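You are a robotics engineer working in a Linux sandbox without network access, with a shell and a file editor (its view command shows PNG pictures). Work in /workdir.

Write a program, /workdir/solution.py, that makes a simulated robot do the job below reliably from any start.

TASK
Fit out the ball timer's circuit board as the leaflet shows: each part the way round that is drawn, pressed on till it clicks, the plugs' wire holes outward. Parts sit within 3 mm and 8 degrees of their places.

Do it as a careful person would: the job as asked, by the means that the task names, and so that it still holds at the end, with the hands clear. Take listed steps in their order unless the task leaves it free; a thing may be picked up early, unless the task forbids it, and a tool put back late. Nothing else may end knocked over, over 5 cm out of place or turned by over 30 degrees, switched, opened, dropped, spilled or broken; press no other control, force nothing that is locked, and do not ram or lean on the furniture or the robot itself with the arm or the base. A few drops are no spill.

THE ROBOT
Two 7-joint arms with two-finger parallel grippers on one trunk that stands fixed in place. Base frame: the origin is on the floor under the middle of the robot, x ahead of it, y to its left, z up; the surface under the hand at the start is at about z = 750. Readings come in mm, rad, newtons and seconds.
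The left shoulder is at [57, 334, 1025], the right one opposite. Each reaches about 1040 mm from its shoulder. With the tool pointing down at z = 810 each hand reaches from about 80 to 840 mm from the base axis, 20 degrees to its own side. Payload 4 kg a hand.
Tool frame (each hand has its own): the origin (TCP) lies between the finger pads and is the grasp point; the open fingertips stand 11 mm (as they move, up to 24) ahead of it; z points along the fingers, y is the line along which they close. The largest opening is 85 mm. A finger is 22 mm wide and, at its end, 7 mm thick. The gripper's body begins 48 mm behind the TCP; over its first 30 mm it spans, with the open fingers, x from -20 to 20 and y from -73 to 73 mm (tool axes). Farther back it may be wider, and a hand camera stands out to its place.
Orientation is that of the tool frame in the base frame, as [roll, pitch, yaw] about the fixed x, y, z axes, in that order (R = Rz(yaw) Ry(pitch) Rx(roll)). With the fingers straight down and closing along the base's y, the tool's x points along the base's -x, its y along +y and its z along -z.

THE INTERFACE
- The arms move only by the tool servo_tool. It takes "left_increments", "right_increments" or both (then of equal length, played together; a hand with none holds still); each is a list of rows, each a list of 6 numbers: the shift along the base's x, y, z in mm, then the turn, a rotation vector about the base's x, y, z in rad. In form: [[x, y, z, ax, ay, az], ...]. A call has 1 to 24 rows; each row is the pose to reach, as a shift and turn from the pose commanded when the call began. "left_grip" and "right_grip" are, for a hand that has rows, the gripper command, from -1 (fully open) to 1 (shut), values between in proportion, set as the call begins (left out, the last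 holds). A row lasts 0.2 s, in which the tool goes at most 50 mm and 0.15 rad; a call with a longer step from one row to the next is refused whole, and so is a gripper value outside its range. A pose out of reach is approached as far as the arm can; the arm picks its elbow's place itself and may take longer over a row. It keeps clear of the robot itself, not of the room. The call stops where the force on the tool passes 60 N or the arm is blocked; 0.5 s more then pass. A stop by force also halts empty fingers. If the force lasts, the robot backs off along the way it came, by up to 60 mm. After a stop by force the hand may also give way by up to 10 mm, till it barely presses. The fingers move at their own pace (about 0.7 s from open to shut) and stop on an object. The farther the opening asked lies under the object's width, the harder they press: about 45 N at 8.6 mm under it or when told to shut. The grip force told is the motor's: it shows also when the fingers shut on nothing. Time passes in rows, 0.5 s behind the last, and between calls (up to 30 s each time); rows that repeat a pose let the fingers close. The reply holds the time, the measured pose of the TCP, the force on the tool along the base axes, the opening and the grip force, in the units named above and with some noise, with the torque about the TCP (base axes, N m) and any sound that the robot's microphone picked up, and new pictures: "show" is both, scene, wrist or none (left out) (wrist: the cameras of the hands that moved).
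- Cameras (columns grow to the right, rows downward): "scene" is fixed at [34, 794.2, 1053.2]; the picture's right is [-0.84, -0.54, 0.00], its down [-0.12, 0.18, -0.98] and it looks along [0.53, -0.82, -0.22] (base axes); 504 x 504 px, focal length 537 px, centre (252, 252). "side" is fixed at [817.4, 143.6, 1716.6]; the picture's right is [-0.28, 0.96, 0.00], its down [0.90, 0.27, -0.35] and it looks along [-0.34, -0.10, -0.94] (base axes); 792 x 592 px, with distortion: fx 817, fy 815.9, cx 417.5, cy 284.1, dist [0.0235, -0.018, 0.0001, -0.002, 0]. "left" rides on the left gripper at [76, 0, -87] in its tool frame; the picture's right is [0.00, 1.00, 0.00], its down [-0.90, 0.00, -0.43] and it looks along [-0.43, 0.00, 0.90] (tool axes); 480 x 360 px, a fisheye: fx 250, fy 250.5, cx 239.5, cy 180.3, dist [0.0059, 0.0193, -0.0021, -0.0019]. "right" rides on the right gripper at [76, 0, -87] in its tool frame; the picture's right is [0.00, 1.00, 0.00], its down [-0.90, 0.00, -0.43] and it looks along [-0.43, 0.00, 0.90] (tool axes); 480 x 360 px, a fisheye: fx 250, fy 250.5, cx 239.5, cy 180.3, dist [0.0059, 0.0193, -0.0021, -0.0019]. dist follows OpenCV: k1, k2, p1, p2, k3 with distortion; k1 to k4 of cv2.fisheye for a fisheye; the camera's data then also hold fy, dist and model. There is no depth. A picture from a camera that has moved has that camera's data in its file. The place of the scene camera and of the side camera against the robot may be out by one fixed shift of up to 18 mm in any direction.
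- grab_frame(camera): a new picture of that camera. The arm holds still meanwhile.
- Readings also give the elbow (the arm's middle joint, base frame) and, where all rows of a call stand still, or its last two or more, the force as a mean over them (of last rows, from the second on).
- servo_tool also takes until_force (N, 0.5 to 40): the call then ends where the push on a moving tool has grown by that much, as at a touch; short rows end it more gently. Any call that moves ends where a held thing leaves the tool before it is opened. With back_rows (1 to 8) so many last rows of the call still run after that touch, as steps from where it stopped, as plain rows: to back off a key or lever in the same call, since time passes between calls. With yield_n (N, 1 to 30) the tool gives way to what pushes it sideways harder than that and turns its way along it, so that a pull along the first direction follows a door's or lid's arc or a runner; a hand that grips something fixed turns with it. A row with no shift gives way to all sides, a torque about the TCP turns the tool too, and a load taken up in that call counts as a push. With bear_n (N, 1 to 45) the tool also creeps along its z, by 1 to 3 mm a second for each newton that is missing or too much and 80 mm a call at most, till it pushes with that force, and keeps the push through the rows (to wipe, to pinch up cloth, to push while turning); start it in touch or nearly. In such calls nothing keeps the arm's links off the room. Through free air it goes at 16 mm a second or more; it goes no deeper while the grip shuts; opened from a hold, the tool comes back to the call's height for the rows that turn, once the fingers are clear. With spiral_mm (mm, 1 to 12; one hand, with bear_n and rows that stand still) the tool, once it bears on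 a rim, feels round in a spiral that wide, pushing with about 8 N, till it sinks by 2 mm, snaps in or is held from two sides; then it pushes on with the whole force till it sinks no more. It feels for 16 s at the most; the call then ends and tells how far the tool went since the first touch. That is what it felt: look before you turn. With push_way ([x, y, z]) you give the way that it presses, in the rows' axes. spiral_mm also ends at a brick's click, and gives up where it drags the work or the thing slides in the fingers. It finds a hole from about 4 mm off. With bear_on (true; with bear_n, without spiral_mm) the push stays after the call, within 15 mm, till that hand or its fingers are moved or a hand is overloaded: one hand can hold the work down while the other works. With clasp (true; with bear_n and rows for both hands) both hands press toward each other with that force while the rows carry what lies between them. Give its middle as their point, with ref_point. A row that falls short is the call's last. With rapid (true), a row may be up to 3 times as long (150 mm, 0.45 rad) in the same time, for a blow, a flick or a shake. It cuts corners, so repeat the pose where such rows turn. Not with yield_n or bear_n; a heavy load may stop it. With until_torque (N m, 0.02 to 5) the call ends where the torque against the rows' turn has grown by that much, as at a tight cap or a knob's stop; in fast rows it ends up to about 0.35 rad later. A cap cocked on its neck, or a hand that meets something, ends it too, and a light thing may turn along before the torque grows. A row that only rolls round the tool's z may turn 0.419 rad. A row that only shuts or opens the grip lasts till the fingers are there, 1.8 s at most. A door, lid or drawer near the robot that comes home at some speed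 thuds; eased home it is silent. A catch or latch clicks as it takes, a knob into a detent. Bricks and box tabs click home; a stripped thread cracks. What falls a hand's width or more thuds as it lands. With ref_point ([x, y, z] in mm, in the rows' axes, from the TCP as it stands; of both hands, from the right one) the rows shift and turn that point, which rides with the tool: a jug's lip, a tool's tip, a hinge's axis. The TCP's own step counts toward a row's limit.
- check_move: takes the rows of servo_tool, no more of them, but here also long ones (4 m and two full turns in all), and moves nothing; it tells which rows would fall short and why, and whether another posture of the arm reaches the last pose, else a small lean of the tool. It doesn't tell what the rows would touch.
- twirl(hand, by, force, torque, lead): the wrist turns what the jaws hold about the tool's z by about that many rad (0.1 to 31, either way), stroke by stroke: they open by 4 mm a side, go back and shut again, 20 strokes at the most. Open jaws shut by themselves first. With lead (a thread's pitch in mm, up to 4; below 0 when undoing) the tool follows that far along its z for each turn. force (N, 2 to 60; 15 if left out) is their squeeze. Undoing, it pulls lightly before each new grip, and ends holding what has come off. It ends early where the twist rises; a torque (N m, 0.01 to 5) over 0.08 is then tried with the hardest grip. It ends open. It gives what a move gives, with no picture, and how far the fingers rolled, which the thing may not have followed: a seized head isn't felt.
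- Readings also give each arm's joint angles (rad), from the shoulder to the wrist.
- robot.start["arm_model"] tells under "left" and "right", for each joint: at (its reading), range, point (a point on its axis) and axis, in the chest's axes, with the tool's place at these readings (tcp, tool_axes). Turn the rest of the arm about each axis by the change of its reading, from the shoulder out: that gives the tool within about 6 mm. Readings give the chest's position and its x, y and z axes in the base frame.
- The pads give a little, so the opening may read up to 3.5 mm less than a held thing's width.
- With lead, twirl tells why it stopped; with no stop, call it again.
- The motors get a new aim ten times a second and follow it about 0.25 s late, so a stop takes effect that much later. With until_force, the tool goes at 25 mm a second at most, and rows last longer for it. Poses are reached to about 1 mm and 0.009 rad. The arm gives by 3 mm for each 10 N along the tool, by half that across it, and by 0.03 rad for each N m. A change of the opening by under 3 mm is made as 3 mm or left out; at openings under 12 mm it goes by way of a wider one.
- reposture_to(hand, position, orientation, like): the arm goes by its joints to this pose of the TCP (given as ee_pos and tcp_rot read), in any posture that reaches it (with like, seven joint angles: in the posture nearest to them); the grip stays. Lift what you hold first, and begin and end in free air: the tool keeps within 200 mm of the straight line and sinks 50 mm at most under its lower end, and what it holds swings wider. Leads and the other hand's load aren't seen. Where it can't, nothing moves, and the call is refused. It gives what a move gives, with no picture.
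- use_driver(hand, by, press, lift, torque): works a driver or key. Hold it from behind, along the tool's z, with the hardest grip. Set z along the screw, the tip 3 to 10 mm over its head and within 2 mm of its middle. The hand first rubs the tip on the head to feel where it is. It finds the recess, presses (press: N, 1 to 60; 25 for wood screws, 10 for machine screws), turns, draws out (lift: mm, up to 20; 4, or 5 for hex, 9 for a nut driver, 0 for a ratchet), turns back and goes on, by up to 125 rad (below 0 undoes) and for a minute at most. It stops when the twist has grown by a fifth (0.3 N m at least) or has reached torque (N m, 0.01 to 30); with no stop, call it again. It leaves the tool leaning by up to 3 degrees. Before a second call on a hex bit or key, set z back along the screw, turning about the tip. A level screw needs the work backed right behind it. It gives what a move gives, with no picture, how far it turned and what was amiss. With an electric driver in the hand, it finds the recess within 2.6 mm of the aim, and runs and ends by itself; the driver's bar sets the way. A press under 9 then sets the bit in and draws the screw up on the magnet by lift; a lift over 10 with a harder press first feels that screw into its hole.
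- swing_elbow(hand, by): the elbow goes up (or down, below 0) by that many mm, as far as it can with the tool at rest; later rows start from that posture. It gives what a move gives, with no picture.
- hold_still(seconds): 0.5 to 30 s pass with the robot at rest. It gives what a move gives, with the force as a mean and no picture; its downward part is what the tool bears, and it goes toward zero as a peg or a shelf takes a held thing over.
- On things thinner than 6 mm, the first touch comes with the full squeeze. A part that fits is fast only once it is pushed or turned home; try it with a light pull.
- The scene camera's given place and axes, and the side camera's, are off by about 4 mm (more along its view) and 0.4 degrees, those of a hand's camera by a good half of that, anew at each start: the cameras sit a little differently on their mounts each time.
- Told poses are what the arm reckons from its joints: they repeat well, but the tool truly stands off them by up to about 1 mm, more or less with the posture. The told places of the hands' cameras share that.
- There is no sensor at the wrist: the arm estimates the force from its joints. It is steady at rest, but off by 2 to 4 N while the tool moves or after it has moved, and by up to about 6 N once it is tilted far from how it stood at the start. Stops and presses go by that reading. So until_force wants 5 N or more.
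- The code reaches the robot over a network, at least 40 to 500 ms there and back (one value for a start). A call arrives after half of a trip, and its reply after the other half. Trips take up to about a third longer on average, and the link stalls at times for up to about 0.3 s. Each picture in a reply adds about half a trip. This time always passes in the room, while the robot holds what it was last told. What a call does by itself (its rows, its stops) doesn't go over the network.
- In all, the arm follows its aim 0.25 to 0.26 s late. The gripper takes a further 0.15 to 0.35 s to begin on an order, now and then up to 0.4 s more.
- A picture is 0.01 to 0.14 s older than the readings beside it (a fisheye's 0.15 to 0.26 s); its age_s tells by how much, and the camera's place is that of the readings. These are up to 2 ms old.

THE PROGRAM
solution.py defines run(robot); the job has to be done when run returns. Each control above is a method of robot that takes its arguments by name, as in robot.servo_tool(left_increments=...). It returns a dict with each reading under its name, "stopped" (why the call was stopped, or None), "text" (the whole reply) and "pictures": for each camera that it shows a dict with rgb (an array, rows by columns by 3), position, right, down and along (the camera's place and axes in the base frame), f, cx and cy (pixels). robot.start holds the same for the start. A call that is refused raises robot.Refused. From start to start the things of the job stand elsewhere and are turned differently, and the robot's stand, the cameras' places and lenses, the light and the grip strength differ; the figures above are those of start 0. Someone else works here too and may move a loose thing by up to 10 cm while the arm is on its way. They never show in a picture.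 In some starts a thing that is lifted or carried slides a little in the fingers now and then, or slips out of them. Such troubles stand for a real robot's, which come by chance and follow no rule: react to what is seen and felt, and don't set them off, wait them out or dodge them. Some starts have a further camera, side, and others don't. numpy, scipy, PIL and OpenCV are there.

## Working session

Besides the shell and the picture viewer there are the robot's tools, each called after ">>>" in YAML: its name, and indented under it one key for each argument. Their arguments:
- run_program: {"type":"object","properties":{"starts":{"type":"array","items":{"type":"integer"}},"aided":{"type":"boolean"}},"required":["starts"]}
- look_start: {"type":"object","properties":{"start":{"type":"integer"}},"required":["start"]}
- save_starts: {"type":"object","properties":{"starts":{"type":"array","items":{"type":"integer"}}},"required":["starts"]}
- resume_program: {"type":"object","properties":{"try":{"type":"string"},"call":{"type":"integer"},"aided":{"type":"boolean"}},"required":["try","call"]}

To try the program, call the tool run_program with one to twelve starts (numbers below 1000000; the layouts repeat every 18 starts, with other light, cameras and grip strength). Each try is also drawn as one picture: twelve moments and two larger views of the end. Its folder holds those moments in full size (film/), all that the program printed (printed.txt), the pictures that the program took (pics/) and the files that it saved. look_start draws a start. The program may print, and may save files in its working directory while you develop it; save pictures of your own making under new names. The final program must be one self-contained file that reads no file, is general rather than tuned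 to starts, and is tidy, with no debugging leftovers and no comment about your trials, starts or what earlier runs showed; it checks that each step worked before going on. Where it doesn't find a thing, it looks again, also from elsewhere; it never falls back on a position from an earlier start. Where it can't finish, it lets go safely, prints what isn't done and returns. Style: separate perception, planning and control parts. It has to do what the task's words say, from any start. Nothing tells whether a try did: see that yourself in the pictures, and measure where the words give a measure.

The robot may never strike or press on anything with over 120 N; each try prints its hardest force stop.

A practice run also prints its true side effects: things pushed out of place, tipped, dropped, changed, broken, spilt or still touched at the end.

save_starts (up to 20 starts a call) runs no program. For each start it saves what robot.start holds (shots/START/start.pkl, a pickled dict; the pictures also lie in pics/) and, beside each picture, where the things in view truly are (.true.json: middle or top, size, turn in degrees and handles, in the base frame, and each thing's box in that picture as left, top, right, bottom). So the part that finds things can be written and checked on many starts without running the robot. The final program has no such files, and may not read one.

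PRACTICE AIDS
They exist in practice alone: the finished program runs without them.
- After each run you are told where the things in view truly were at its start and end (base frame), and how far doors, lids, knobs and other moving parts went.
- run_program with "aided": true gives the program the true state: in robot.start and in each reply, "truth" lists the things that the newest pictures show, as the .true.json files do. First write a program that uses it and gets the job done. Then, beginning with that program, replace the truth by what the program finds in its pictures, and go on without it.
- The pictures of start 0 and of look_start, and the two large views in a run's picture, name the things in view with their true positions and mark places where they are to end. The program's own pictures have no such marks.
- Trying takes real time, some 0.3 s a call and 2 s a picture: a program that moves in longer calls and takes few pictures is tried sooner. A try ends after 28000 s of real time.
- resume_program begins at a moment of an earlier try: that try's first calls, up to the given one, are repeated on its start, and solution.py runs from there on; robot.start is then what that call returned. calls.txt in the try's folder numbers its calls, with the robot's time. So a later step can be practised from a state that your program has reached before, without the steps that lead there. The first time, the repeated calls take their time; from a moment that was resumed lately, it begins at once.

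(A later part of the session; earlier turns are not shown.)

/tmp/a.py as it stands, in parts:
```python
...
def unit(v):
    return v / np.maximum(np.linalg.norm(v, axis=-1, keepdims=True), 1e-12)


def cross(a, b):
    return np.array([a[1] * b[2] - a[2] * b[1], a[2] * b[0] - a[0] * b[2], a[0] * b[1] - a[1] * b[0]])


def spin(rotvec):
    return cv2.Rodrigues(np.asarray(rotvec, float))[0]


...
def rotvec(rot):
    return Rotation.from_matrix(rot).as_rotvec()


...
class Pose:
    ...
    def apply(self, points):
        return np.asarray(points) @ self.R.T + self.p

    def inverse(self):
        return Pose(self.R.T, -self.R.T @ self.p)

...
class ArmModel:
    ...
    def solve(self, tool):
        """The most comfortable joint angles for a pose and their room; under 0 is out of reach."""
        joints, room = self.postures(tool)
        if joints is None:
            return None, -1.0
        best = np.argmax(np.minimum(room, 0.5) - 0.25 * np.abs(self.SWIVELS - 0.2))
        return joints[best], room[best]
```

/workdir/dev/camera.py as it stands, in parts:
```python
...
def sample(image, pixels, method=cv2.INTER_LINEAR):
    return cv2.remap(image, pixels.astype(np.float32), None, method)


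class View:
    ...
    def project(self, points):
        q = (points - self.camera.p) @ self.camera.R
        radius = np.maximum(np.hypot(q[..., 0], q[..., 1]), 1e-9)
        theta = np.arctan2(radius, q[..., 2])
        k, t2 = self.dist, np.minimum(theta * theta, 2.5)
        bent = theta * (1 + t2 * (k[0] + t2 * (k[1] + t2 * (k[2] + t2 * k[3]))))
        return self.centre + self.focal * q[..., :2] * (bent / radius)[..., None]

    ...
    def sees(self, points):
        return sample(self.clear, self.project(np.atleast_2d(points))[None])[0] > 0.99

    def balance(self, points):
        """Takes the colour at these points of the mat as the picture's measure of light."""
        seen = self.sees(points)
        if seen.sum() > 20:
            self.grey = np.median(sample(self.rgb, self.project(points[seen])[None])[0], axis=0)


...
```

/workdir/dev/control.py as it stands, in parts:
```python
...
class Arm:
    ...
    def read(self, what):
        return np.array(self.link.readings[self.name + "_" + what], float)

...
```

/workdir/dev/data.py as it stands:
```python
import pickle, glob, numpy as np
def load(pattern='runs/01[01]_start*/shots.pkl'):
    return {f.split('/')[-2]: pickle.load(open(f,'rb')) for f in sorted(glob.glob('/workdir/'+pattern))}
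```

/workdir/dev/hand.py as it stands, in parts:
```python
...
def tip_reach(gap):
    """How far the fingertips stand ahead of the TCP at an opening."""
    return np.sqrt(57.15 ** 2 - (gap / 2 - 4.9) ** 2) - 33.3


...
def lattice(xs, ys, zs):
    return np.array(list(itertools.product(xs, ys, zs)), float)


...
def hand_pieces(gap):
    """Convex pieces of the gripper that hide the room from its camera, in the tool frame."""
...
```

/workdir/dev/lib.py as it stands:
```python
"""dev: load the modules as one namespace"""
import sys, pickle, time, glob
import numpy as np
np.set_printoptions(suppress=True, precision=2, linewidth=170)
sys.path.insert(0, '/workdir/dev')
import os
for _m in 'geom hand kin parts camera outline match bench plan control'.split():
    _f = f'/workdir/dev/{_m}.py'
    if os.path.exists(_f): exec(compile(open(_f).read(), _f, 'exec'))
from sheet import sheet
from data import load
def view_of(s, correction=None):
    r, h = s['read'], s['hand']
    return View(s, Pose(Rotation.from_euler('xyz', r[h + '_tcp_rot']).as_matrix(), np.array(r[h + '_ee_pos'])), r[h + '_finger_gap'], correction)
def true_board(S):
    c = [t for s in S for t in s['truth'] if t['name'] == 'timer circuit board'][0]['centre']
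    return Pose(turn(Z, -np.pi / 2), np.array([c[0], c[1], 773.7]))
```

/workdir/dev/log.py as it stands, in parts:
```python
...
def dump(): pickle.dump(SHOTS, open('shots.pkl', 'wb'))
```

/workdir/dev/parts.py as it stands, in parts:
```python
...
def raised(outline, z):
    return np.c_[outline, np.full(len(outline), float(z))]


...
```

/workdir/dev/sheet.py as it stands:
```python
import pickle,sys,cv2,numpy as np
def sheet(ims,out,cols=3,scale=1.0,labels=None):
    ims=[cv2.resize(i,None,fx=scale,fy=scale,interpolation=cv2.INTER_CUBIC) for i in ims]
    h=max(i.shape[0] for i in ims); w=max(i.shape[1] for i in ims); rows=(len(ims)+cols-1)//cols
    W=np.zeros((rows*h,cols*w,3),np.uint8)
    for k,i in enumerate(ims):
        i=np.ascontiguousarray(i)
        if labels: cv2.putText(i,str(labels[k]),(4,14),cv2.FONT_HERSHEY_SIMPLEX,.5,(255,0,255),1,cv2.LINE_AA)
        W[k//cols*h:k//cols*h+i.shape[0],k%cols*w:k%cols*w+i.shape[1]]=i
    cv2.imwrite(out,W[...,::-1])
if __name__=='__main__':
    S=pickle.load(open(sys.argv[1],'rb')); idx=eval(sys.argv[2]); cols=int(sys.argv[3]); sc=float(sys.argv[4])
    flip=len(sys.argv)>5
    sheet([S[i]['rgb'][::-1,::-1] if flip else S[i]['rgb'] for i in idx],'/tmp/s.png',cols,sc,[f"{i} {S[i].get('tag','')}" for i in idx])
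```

View /tmp/s.png

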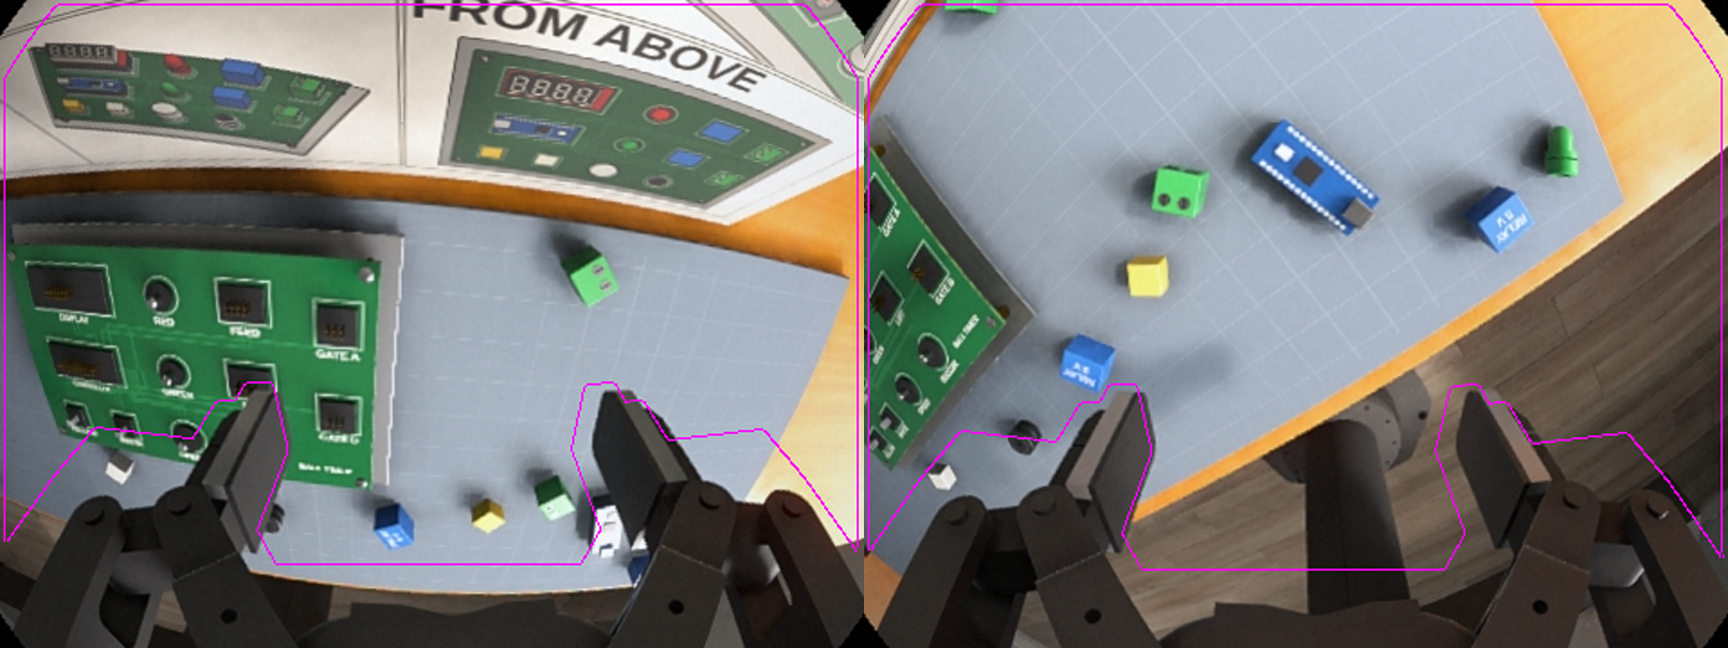

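```bash
cd /workdir; cat > dev/outline.py <<'E'
ACROSS = np.arange(-8, 9) / 4
LINE = (1 - (ACROSS / 0.8) ** 2) * np.exp(-(ACROSS / 0.8) ** 2 / 2)
LINE = (LINE - LINE.mean()) / 3
STEP = ACROSS * np.exp(-ACROSS ** 2 / 2) / 3.5


def dashes(corners, spacing, closed=True):
    """Points along a polygon's sides, each with the side's direction."""
    found = []
    for a, b in zip(corners, np.roll(corners, -1, axis=0) if closed else corners[1:]):
        count = max(int(np.linalg.norm(b - a) / spacing), 1)
        found += [np.r_[a + (b - a) * (k + 1) / (count + 1), unit(b - a)] for k in range(count)]
    return np.array(found)


def nudged(pose, by):
    return pose @ Pose(spin(by[3:]), by[:3])


def trace(view, image, points, tangents, kernel, reach):
    """For points of an outline: their pixels, the way across, and how far off and how clearly the picture shows it."""
    at = view.project(points)
    across = unit((view.project(points + 0.1 * tangents) - at)[:, ::-1] * [-1, 1])
    steps = np.arange(-6 * reach - 16, 6 * reach + 17) / 4
    profiles = sample(image, at[:, None] + steps[:, None] * across[:, None], cv2.INTER_CUBIC)
    response = np.lib.stride_tricks.sliding_window_view(profiles, len(kernel), axis=1) @ kernel
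    steps = steps[8:-8]
    shifts = lattice(*[np.arange(-reach, reach + 0.5)] * 2, [0])[:, :2]
    offsets = shifts @ across.T
    votes = np.clip(response, 0, 0.3)[np.arange(len(at)), np.round((offsets - steps[0]) * 4).astype(int)].sum(axis=1)
    response[np.abs(steps - offsets[votes.argmax()][:, None]) > 2] = 0
    return at, across, steps[response.argmax(axis=1)], response.max(axis=1)


def fit_outline(pose, outline, pictures, kernel, spread, reach):
    """Shifts and turns a pose, about as far as `spread` allows, till the outline lies on lines or steps.

    `pictures` holds (view, image, which points to use). Also gives the share of points that agree."""
    total, share = np.zeros(6), 0.0
    for width in (reach, 3, 2, 1):
        slopes, offsets, found = [], [], []
        for view, image, used in pictures:
            points, tangents = outline[used, :3], outline[used, 3:]
            at, across, offset, strength = trace(view, image, pose.apply(points), tangents @ pose.R.T, kernel, width)
            moved = [view.project(nudged(pose, by).apply(points)) - at for by in 1e-4 * np.eye(6)]
            slopes.append((np.array(moved) * across).sum(axis=-1).T * 1e4 * spread)
            offsets.append(offset)
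            found.append(strength > 0.08)
        slopes, offsets, found = np.vstack(slopes), np.hstack(offsets), np.hstack(found)
        weights = found * 1.0
        for _ in range(5):
            step = np.linalg.solve(slopes.T * weights @ slopes + np.eye(6), slopes.T * weights @ offsets - total)
            misses = offsets - slopes @ step
            weights = found / (1 + (misses / 0.5) ** 2)
        pose, total, share = nudged(pose, step * spread), total + step, np.mean(found & (np.abs(misses) < 1))
    return pose, share


def find_mount(views):
    """The correction to a camera's told pose that puts the open fingers where its pictures show them."""
    view = views[0]
    tip, inner = tip_reach(view.gap), view.gap / 2
    edges = [[[11, inner + 7, tip - 1], [11, inner + 7, tip - 6]], [[11, inner + 1, tip], [11, inner + 6, tip]],
             [[-9, inner, tip], [9, inner, tip]], [[-11, inner, tip - 30], [-11, inner, tip - 3]]]
    one = np.vstack([dashes(np.array(edge, float), 1.0, closed=False) for edge in edges])
    outline = np.vstack([one, one * [1, -1, 1, -1, 1, -1]])
    seen_from = view.told.inverse() @ view.tool
    outline = np.c_[seen_from.apply(outline[:, :3]), outline[:, 3:] @ seen_from.R.T]
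    image = np.log(np.mean([other.rgb.mean(axis=-1) for other in views], axis=0) + 15)
    spread = np.array([2, 2, 2, 0.002, 0.002, 0.002])
    fitted, share = fit_outline(view.camera, outline, [(view, image, slice(None))], STEP, spread, 10)
    return fitted.inverse() @ view.camera, share


MARKINGS = np.vstack([dashes(raised(socket.outline + [socket.x, socket.y], 0), 2.5) for socket in SOCKETS])


def fit_board(board, views, spread, reach):
    """The board's pose by the white lines round its sockets, and the share of these that were seen."""
    pictures = []
    for view in views:
        points = board.apply(MARKINGS[:, :3])
        toward = (view.camera.p - points) @ board.R
        outward = np.cross(MARKINGS[:, 3:], Z)
        used = view.sees(points) & ((toward * outward).sum(axis=1) > -0.35 * toward[:, 2])
        if used.sum() > 25:
            pictures.append((view, view.rgb[..., 0] / view.grey[0], used))
    return fit_outline(board, MARKINGS, pictures, LINE, spread, reach) if pictures else (board, 0.0)


E
cat > /tmp/t.py <<'E'
exec(open('/workdir/dev/lib.py').read())
D=load(); ims=[]; CAL={}
for r,S in D.items():
    B=true_board(S)
    for h in ('right','left'):
        V=[view_of(s) for s in S if s['hand']==h]
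        C,share=find_mount(V); C2,sh2=find_mount(V[2:5]); CAL[r,h]=C
        out=f'{r} {h:5} {C.p} {np.degrees(rotvec(C.R))} {share:.2f} | {C2.p-C.p} {sh2:.2f}'
        for corr in (None,C):
            W=[view_of(s,corr) for s in S if s['hand']==h and s['tag'] in('survey','find')]
            for w in W: w.balance(B.apply(lattice(np.linspace(-330,330,30),np.linspace(-170,70,12),[-16.7])))
            P,sh=fit_board(B,W,np.array([5,5,5,.001,.001,.02]),8)
            out+=f' | {P.p-B.p} {np.degrees(rotvec(P.R@B.R.T))[2]:.2f} {sh:.2f}'
        print(out)
        if len(ims)<8:
            v=view_of([s for s in S if s['hand']==h][0],C); im=np.mean([w.rgb for w in V],0).astype(np.uint8); im=cv2.resize(im,None,fx=5,fy=5,interpolation=cv2.INTER_CUBIC)
            for piece in hand_pieces(v.gap)[1:3]:
                cv2.polylines(im,[cv2.convexHull(np.round(v.project(v.tool.apply(piece))*5+2).astype(np.int32))],True,(255,0,255),1)
            ims.append(np.hstack([im[1020:1600,480:900],im[1020:1600,1500:1920]]))
sheet(ims[:4],'/tmp/s.png',2,1); pickle.dump({k:(c.R,c.p) for k,c in CAL.items()},open('/tmp/cal.pkl','wb'))
E
python3 /tmp/t.py
```

```text
010_start19 right [4.61 0.53 0.38] [-0.    0.03 -0.02] 0.05 | [-7.66 -0.55 -0.87] 0.30 | [ 0.88 -2.25  4.96] -0.00 0.79 | [ 0.32 -7.    4.49] 0.02 0.79
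010_start19 left  [ 5.17 -3.05 -1.46] [ 0.02  0.04 -0.01] 0.05 | [ 0.02 -0.1   1.72] 0.07 | [-0.11  1.32  0.96] -0.38 0.76 | [ 2.65 -3.89  2.62] -0.63 0.74
010_start26 right [1.37 0.35 0.34] [ 0.   -0.   -0.01] 0.24 | [-8.51 -1.86  1.39] 0.05 | [-0.86  0.25  4.2 ] -0.33 0.70 | [-1.33 -1.09  3.92] -0.30 0.71
010_start26 left  [ 0.76 -2.5   0.21] [0.02 0.01 0.01] 0.02 | [-0.45 -0.04  0.12] 0.21 | [-2.25 -0.91  5.19] 0.10 0.68 | [ 0.3  -1.69  5.08] 0.11 0.68
011_start20 right [ 4.98 -3.28 -1.83] [ 0.02  0.03 -0.02] 0.18 | [-9.39  3.92 -0.6 ] 0.21 | [ 4.45 -0.34 -1.14] -0.12 0.74 | [ 7.91 -5.48  0.68] -0.04 0.76
011_start20 left  [-2.98 -1.17  0.34] [ 0.01 -0.02  0.01] 0.03 | [ 0.19 -1.    0.22] 0.06 | [0.97 3.39 2.81] -0.24 0.78 | [2.39 6.36 2.26] -0.16 0.77
011_start21 right [-1.38 -4.18 -2.  ] [ 0.03 -0.01  0.01] 0.10 | [-1.57  6.35  5.32] 0.15 | [0.1  2.75 1.1 ] 0.00 0.77 | [4.31 4.13 3.21] -0.10 0.76
011_start21 left  [-1.32  1.53  0.44] [-0.01 -0.01 -0.01] 0.20 | [-4.93 -3.88 -2.31] 0.28 | [2.53 1.71 0.3 ] -0.54 0.76 | [ 1.    3.12 -0.2 ] -0.53 0.76
011_start23 right [-0.93 -2.98 -1.92] [ 0.01 -0.01  0.  ] 0.13 | [-1.56  1.1   3.2 ] 0.18 | [0.75 3.19 3.46] -0.27 0.74 | [4.28 4.15 5.44] -0.06 0.78
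011_start23 left  [ 0.76 -2.05 -1.45] [ 0.01  0.01 -0.  ] 0.26 | [-3.63  7.24 -0.04] 0.36 | [0.06 2.73 2.38] -0.14 0.68 | [2.2  1.93 3.79] -0.13 0.68
011_start24 right [-4.7  -0.02  1.87] [ 0.   -0.04  0.01] 0.03 | [-1.3  -0.29 -2.66] 0.07 | [0.25 1.13 0.28] 0.09 0.75 | [ 0.25  5.98 -1.37] 0.09 0.76
011_start24 left  [-1.63 -2.72 -1.3 ] [ 0.02 -0.01  0.  ] 0.15 | [0.05 2.25 1.66] 0.29 | [ 2.72  2.8  -0.93] -0.45 0.78 | [5.89 4.41 0.2 ] -0.48 0.79
011_start25 right [-7.75 -2.24  2.69] [ 0.02 -0.06  0.01] 0.05 | [ 6.63  5.   -3.73] 0.19 | [-2.74  1.26  2.95] -0.18 0.74 | [-0.44  9.32  0.42] -0.21 0.75
011_start25 left  [-2.79 -4.17 -0.36] [ 0.03 -0.02  0.  ] 0.05 | [ 5.07  0.97 -0.16] 0.08 | [ 0.59 -0.4   4.11] -0.34 0.72 | [4.24 2.4  4.22] -0.70 0.72
011_start30 right [-4.19 -5.2  -1.9 ] [ 0.03 -0.03  0.01] 0.09 | [7.19 6.53 3.15] 0.25 | [-2.75 -0.05 -0.7 ] -0.19 0.70 | [2.66 4.18 1.42] -0.19 0.74
011_start30 left  [-2.24 -3.55 -0.26] [ 0.02 -0.01  0.01] 0.18 | [-4.1  -2.14  0.65] 0.25 | [-1.33  1.82  1.65] -0.70 0.74 | [2.52 4.03 1.81] -0.84 0.76
011_start32 right [ 0.3  -2.57  1.82] [ 0.02 -0.01 -0.01] 0.25 | [-0.38  3.32 -2.07] 0.25 | [ 2.08 -1.29  2.92] -0.41 0.76 | [ 4.74 -1.56  1.18] -0.37 0.77
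011_start32 left  [ 5.11 -2.62 -0.3 ] [ 0.02  0.04 -0.01] 0.07 | [-10.34  -0.43   0.56] 0.07 | [-3.1  -1.55  0.77] -0.25 0.69 | [-0.4  -6.74  1.32] -0.23 0.69
011_start33 right [-4.2  -0.46 -2.83] [-0.   -0.03  0.02] 0.11 | [5.51 1.04 1.33] 0.27 | [2.23 1.5  5.78] -0.30 0.79 | [2.76 5.82 8.64] -0.34 0.79
011_start33 left  [-5.59 -2.58 -0.21] [ 0.02 -0.04  0.01] 0.04 | [ 3.99  5.08 -0.97] 0.12 | [-1.48  0.62  7.49] -0.36 0.77 | [1.21 6.36 7.56] -0.37 0.78
```

View /tmp/s.png

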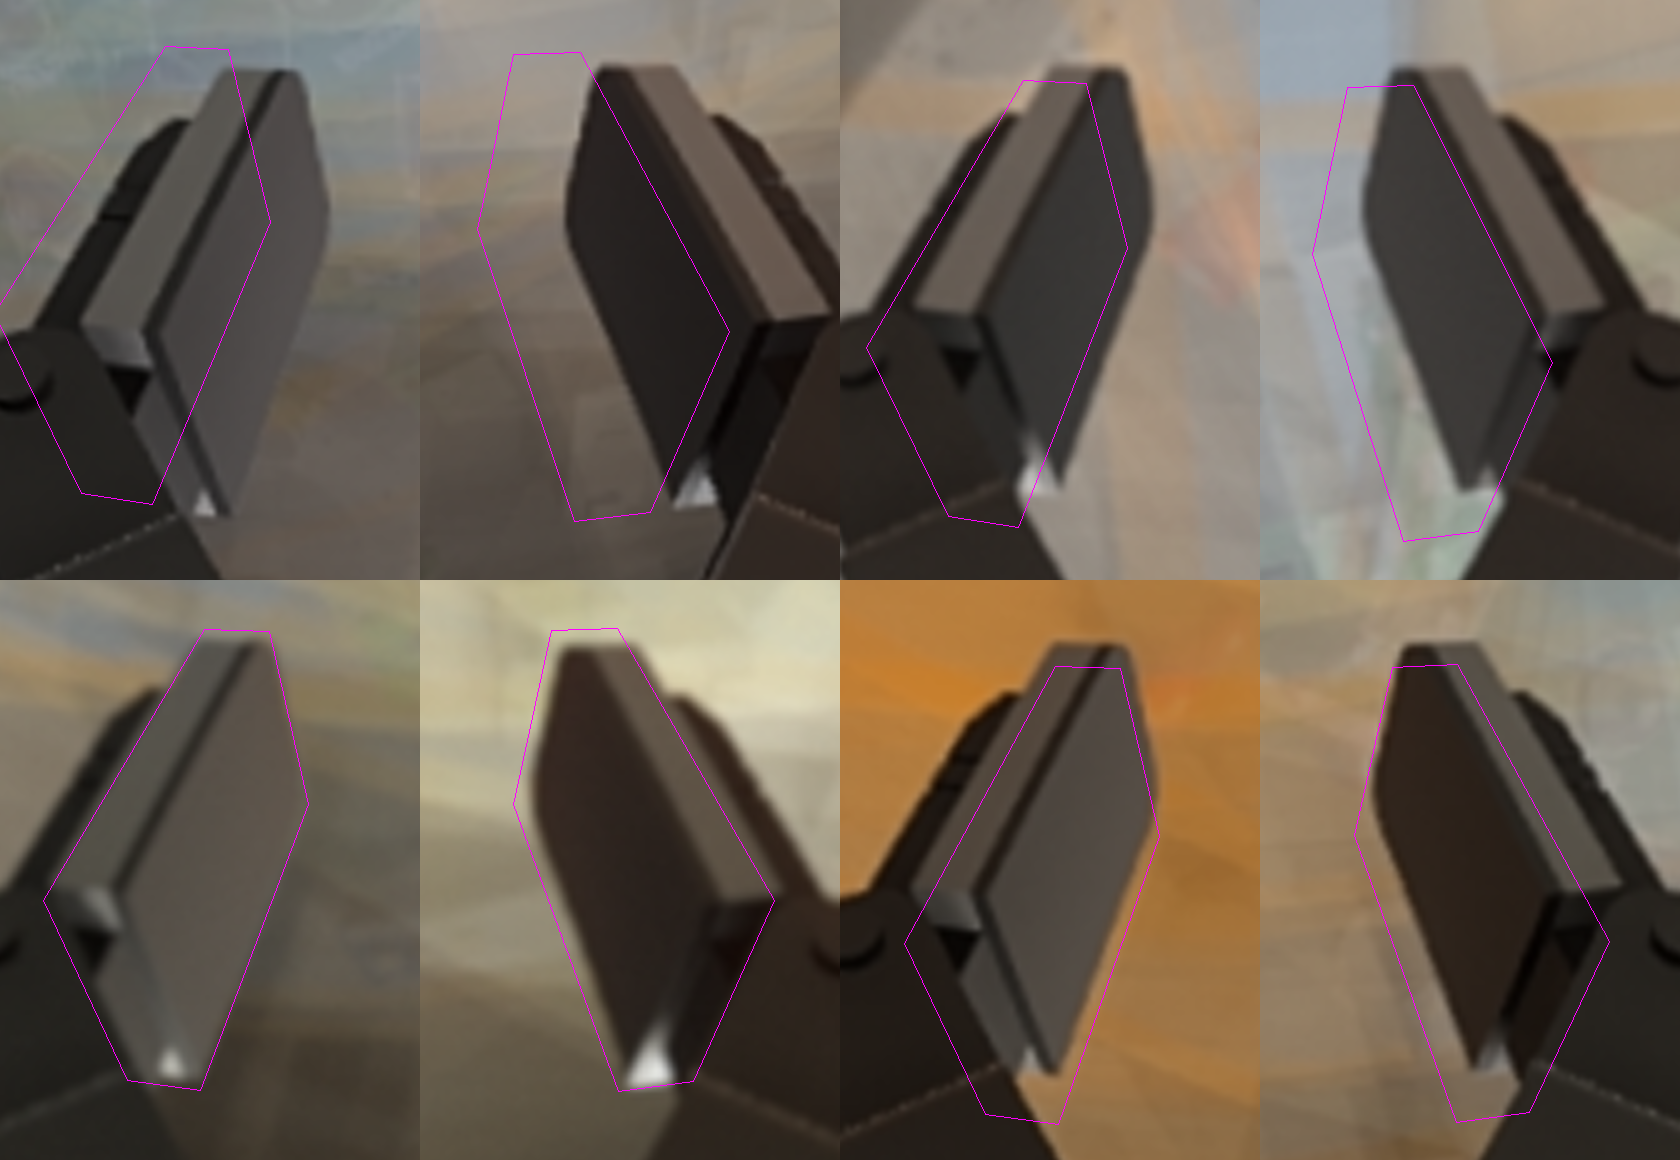

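```bash
cd /workdir; sed -i 's/^STEP = ACROSS \* np.exp/STEP = -ACROSS * np.exp/' dev/outline.py; python3 /tmp/t.py
```

```text
010_start19 right [-3.45  1.47  3.07] [0.   0.01 0.06] 0.76 | [-1.31 -0.99 -2.65] 0.46 | [ 0.88 -2.25  4.96] -0.00 0.79 | [-0.52  1.05  1.88] -0.04 0.80
010_start19 left  [0.78 0.92 0.16] [-0.    0.03  0.03] 0.82 | [-0.48 -0.21  0.1 ] 0.82 | [-0.11  1.32  0.96] -0.38 0.76 | [-1.16  0.37  0.98] -0.39 0.75
010_start26 right [0.42 0.4  2.48] [0.01 0.03 0.07] 0.58 | [ 0.87  0.44 -0.28] 0.63 | [-0.86  0.25  4.2 ] -0.33 0.70 | [-1.17 -0.55  1.81] -0.36 0.71
010_start26 left  [-0.14  1.95  1.56] [-0.   -0.02 -0.03] 0.82 | [-0.19 -0.85 -0.14] 0.82 | [-2.25 -0.91  5.19] 0.10 0.68 | [-3.71 -0.64  3.56] 0.05 0.66
011_start20 right [-0.88  5.79 -1.89] [-0.03  0.02  0.06] 0.82 | [ 0.23  0.26 -0.01] 0.81 | [ 4.45 -0.34 -1.14] -0.12 0.74 | [-1.15  0.3   0.7 ] -0.17 0.77
011_start20 left  [2.67 1.54 2.2 ] [0.   0.04 0.03] 0.82 | [-0.59 -0.6  -0.63] 0.82 | [0.97 3.39 2.81] -0.24 0.78 | [-0.65  0.44  0.77] -0.20 0.77
011_start21 right [ 2.19  1.54 -2.4 ] [-0.01  0.02 -0.01] 0.82 | [ 0.24  0.17 -0.2 ] 0.82 | [0.1  2.75 1.1 ] 0.00 0.77 | [-1.62  0.54  3.37] -0.03 0.74
011_start21 left  [1.75 2.66 0.07] [-0.01  0.03  0.01] 0.82 | [-0.33 -0.36 -0.04] 0.82 | [2.53 1.71 0.3 ] -0.54 0.76 | [-0.21 -0.16  0.39] -0.53 0.76
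011_start23 right [2.68 1.01 0.51] [0.   0.04 0.04] 0.77 | [ 0.03 -0.07  0.41] 0.81 | [0.75 3.19 3.46] -0.27 0.74 | [0.35 0.2  2.85] -0.06 0.78
011_start23 left  [1.91 2.57 2.06] [-0.01  0.03  0.02] 0.82 | [-0.56 -0.32 -0.06] 0.82 | [0.06 2.73 2.38] -0.14 0.68 | [-2.6   0.66  0.48] -0.14 0.68
011_start24 right [ 1.23  0.56 -0.01] [-0.01  0.04  0.06] 0.82 | [-0.31 -0.16 -0.58] 0.83 | [0.25 1.13 0.28] 0.09 0.75 | [-0.15 -0.36  0.08] 0.02 0.76
011_start24 left  [ 1.89  3.31 -1.78] [-0.02  0.04  0.04] 0.82 | [-0.4  -0.51  0.02] 0.82 | [ 2.72  2.8  -0.93] -0.45 0.78 | [-0.81  0.67  1.  ] -0.47 0.78
011_start25 right [ 0.65 -0.75  2.53] [0.01 0.02 0.01] 0.82 | [-1.78 -2.65 -2.12] 0.61 | [-2.74  1.26  2.95] -0.18 0.74 | [-2.    0.51  0.39] -0.19 0.74
011_start25 left  [-0.6   2.28  2.91] [-0.    0.01  0.01] 0.82 | [-0.23 -0.63  0.18] 0.82 | [ 0.59 -0.4   4.11] -0.34 0.72 | [-1.77  0.11  1.2 ] -0.38 0.72
011_start30 right [-0.56  1.48 -2.75] [-0.01 -0.02 -0.04] 0.82 | [-0.08  0.12  0.2 ] 0.82 | [-2.75 -0.05 -0.7 ] -0.19 0.70 | [-4.41  0.67  2.13] -0.15 0.68
011_start30 left  [ 1.04 -0.09  0.21] [0.01 0.02 0.01] 0.82 | [-0.3  -0.24 -0.35] 0.82 | [-1.33  1.82  1.65] -0.70 0.74 | [-1.23  0.68  1.57] -0.71 0.74
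011_start32 right [-1.58  1.23  1.26] [0.01 0.03 0.09] 0.65 | [-0.37 -1.27 -1.06] 0.64 | [ 2.08 -1.29  2.92] -0.41 0.76 | [ 1.06 -0.03  1.63] -0.48 0.77
011_start32 left  [ 0.14  0.97 -0.05] [ 0.   -0.   -0.03] 0.82 | [-0.21 -0.38 -0.07] 0.82 | [-3.1  -1.55  0.77] -0.25 0.69 | [-3.96 -1.62  0.8 ] -0.22 0.69
011_start33 right [-0.4   1.44  3.8 ] [0.01 0.04 0.08] 0.82 | [-2.12 -1.94 -7.13] 0.61 | [2.23 1.5  5.78] -0.30 0.79 | [0.92 1.55 1.89] -0.42 0.79
011_start33 left  [1.54 0.39 3.62] [ 0.01  0.01 -0.  ] 0.82 | [-0.62 -0.66  0.05] 0.82 | [-1.48  0.62  7.49] -0.36 0.77 | [-1.8  -0.94  3.96] -0.32 0.79
```

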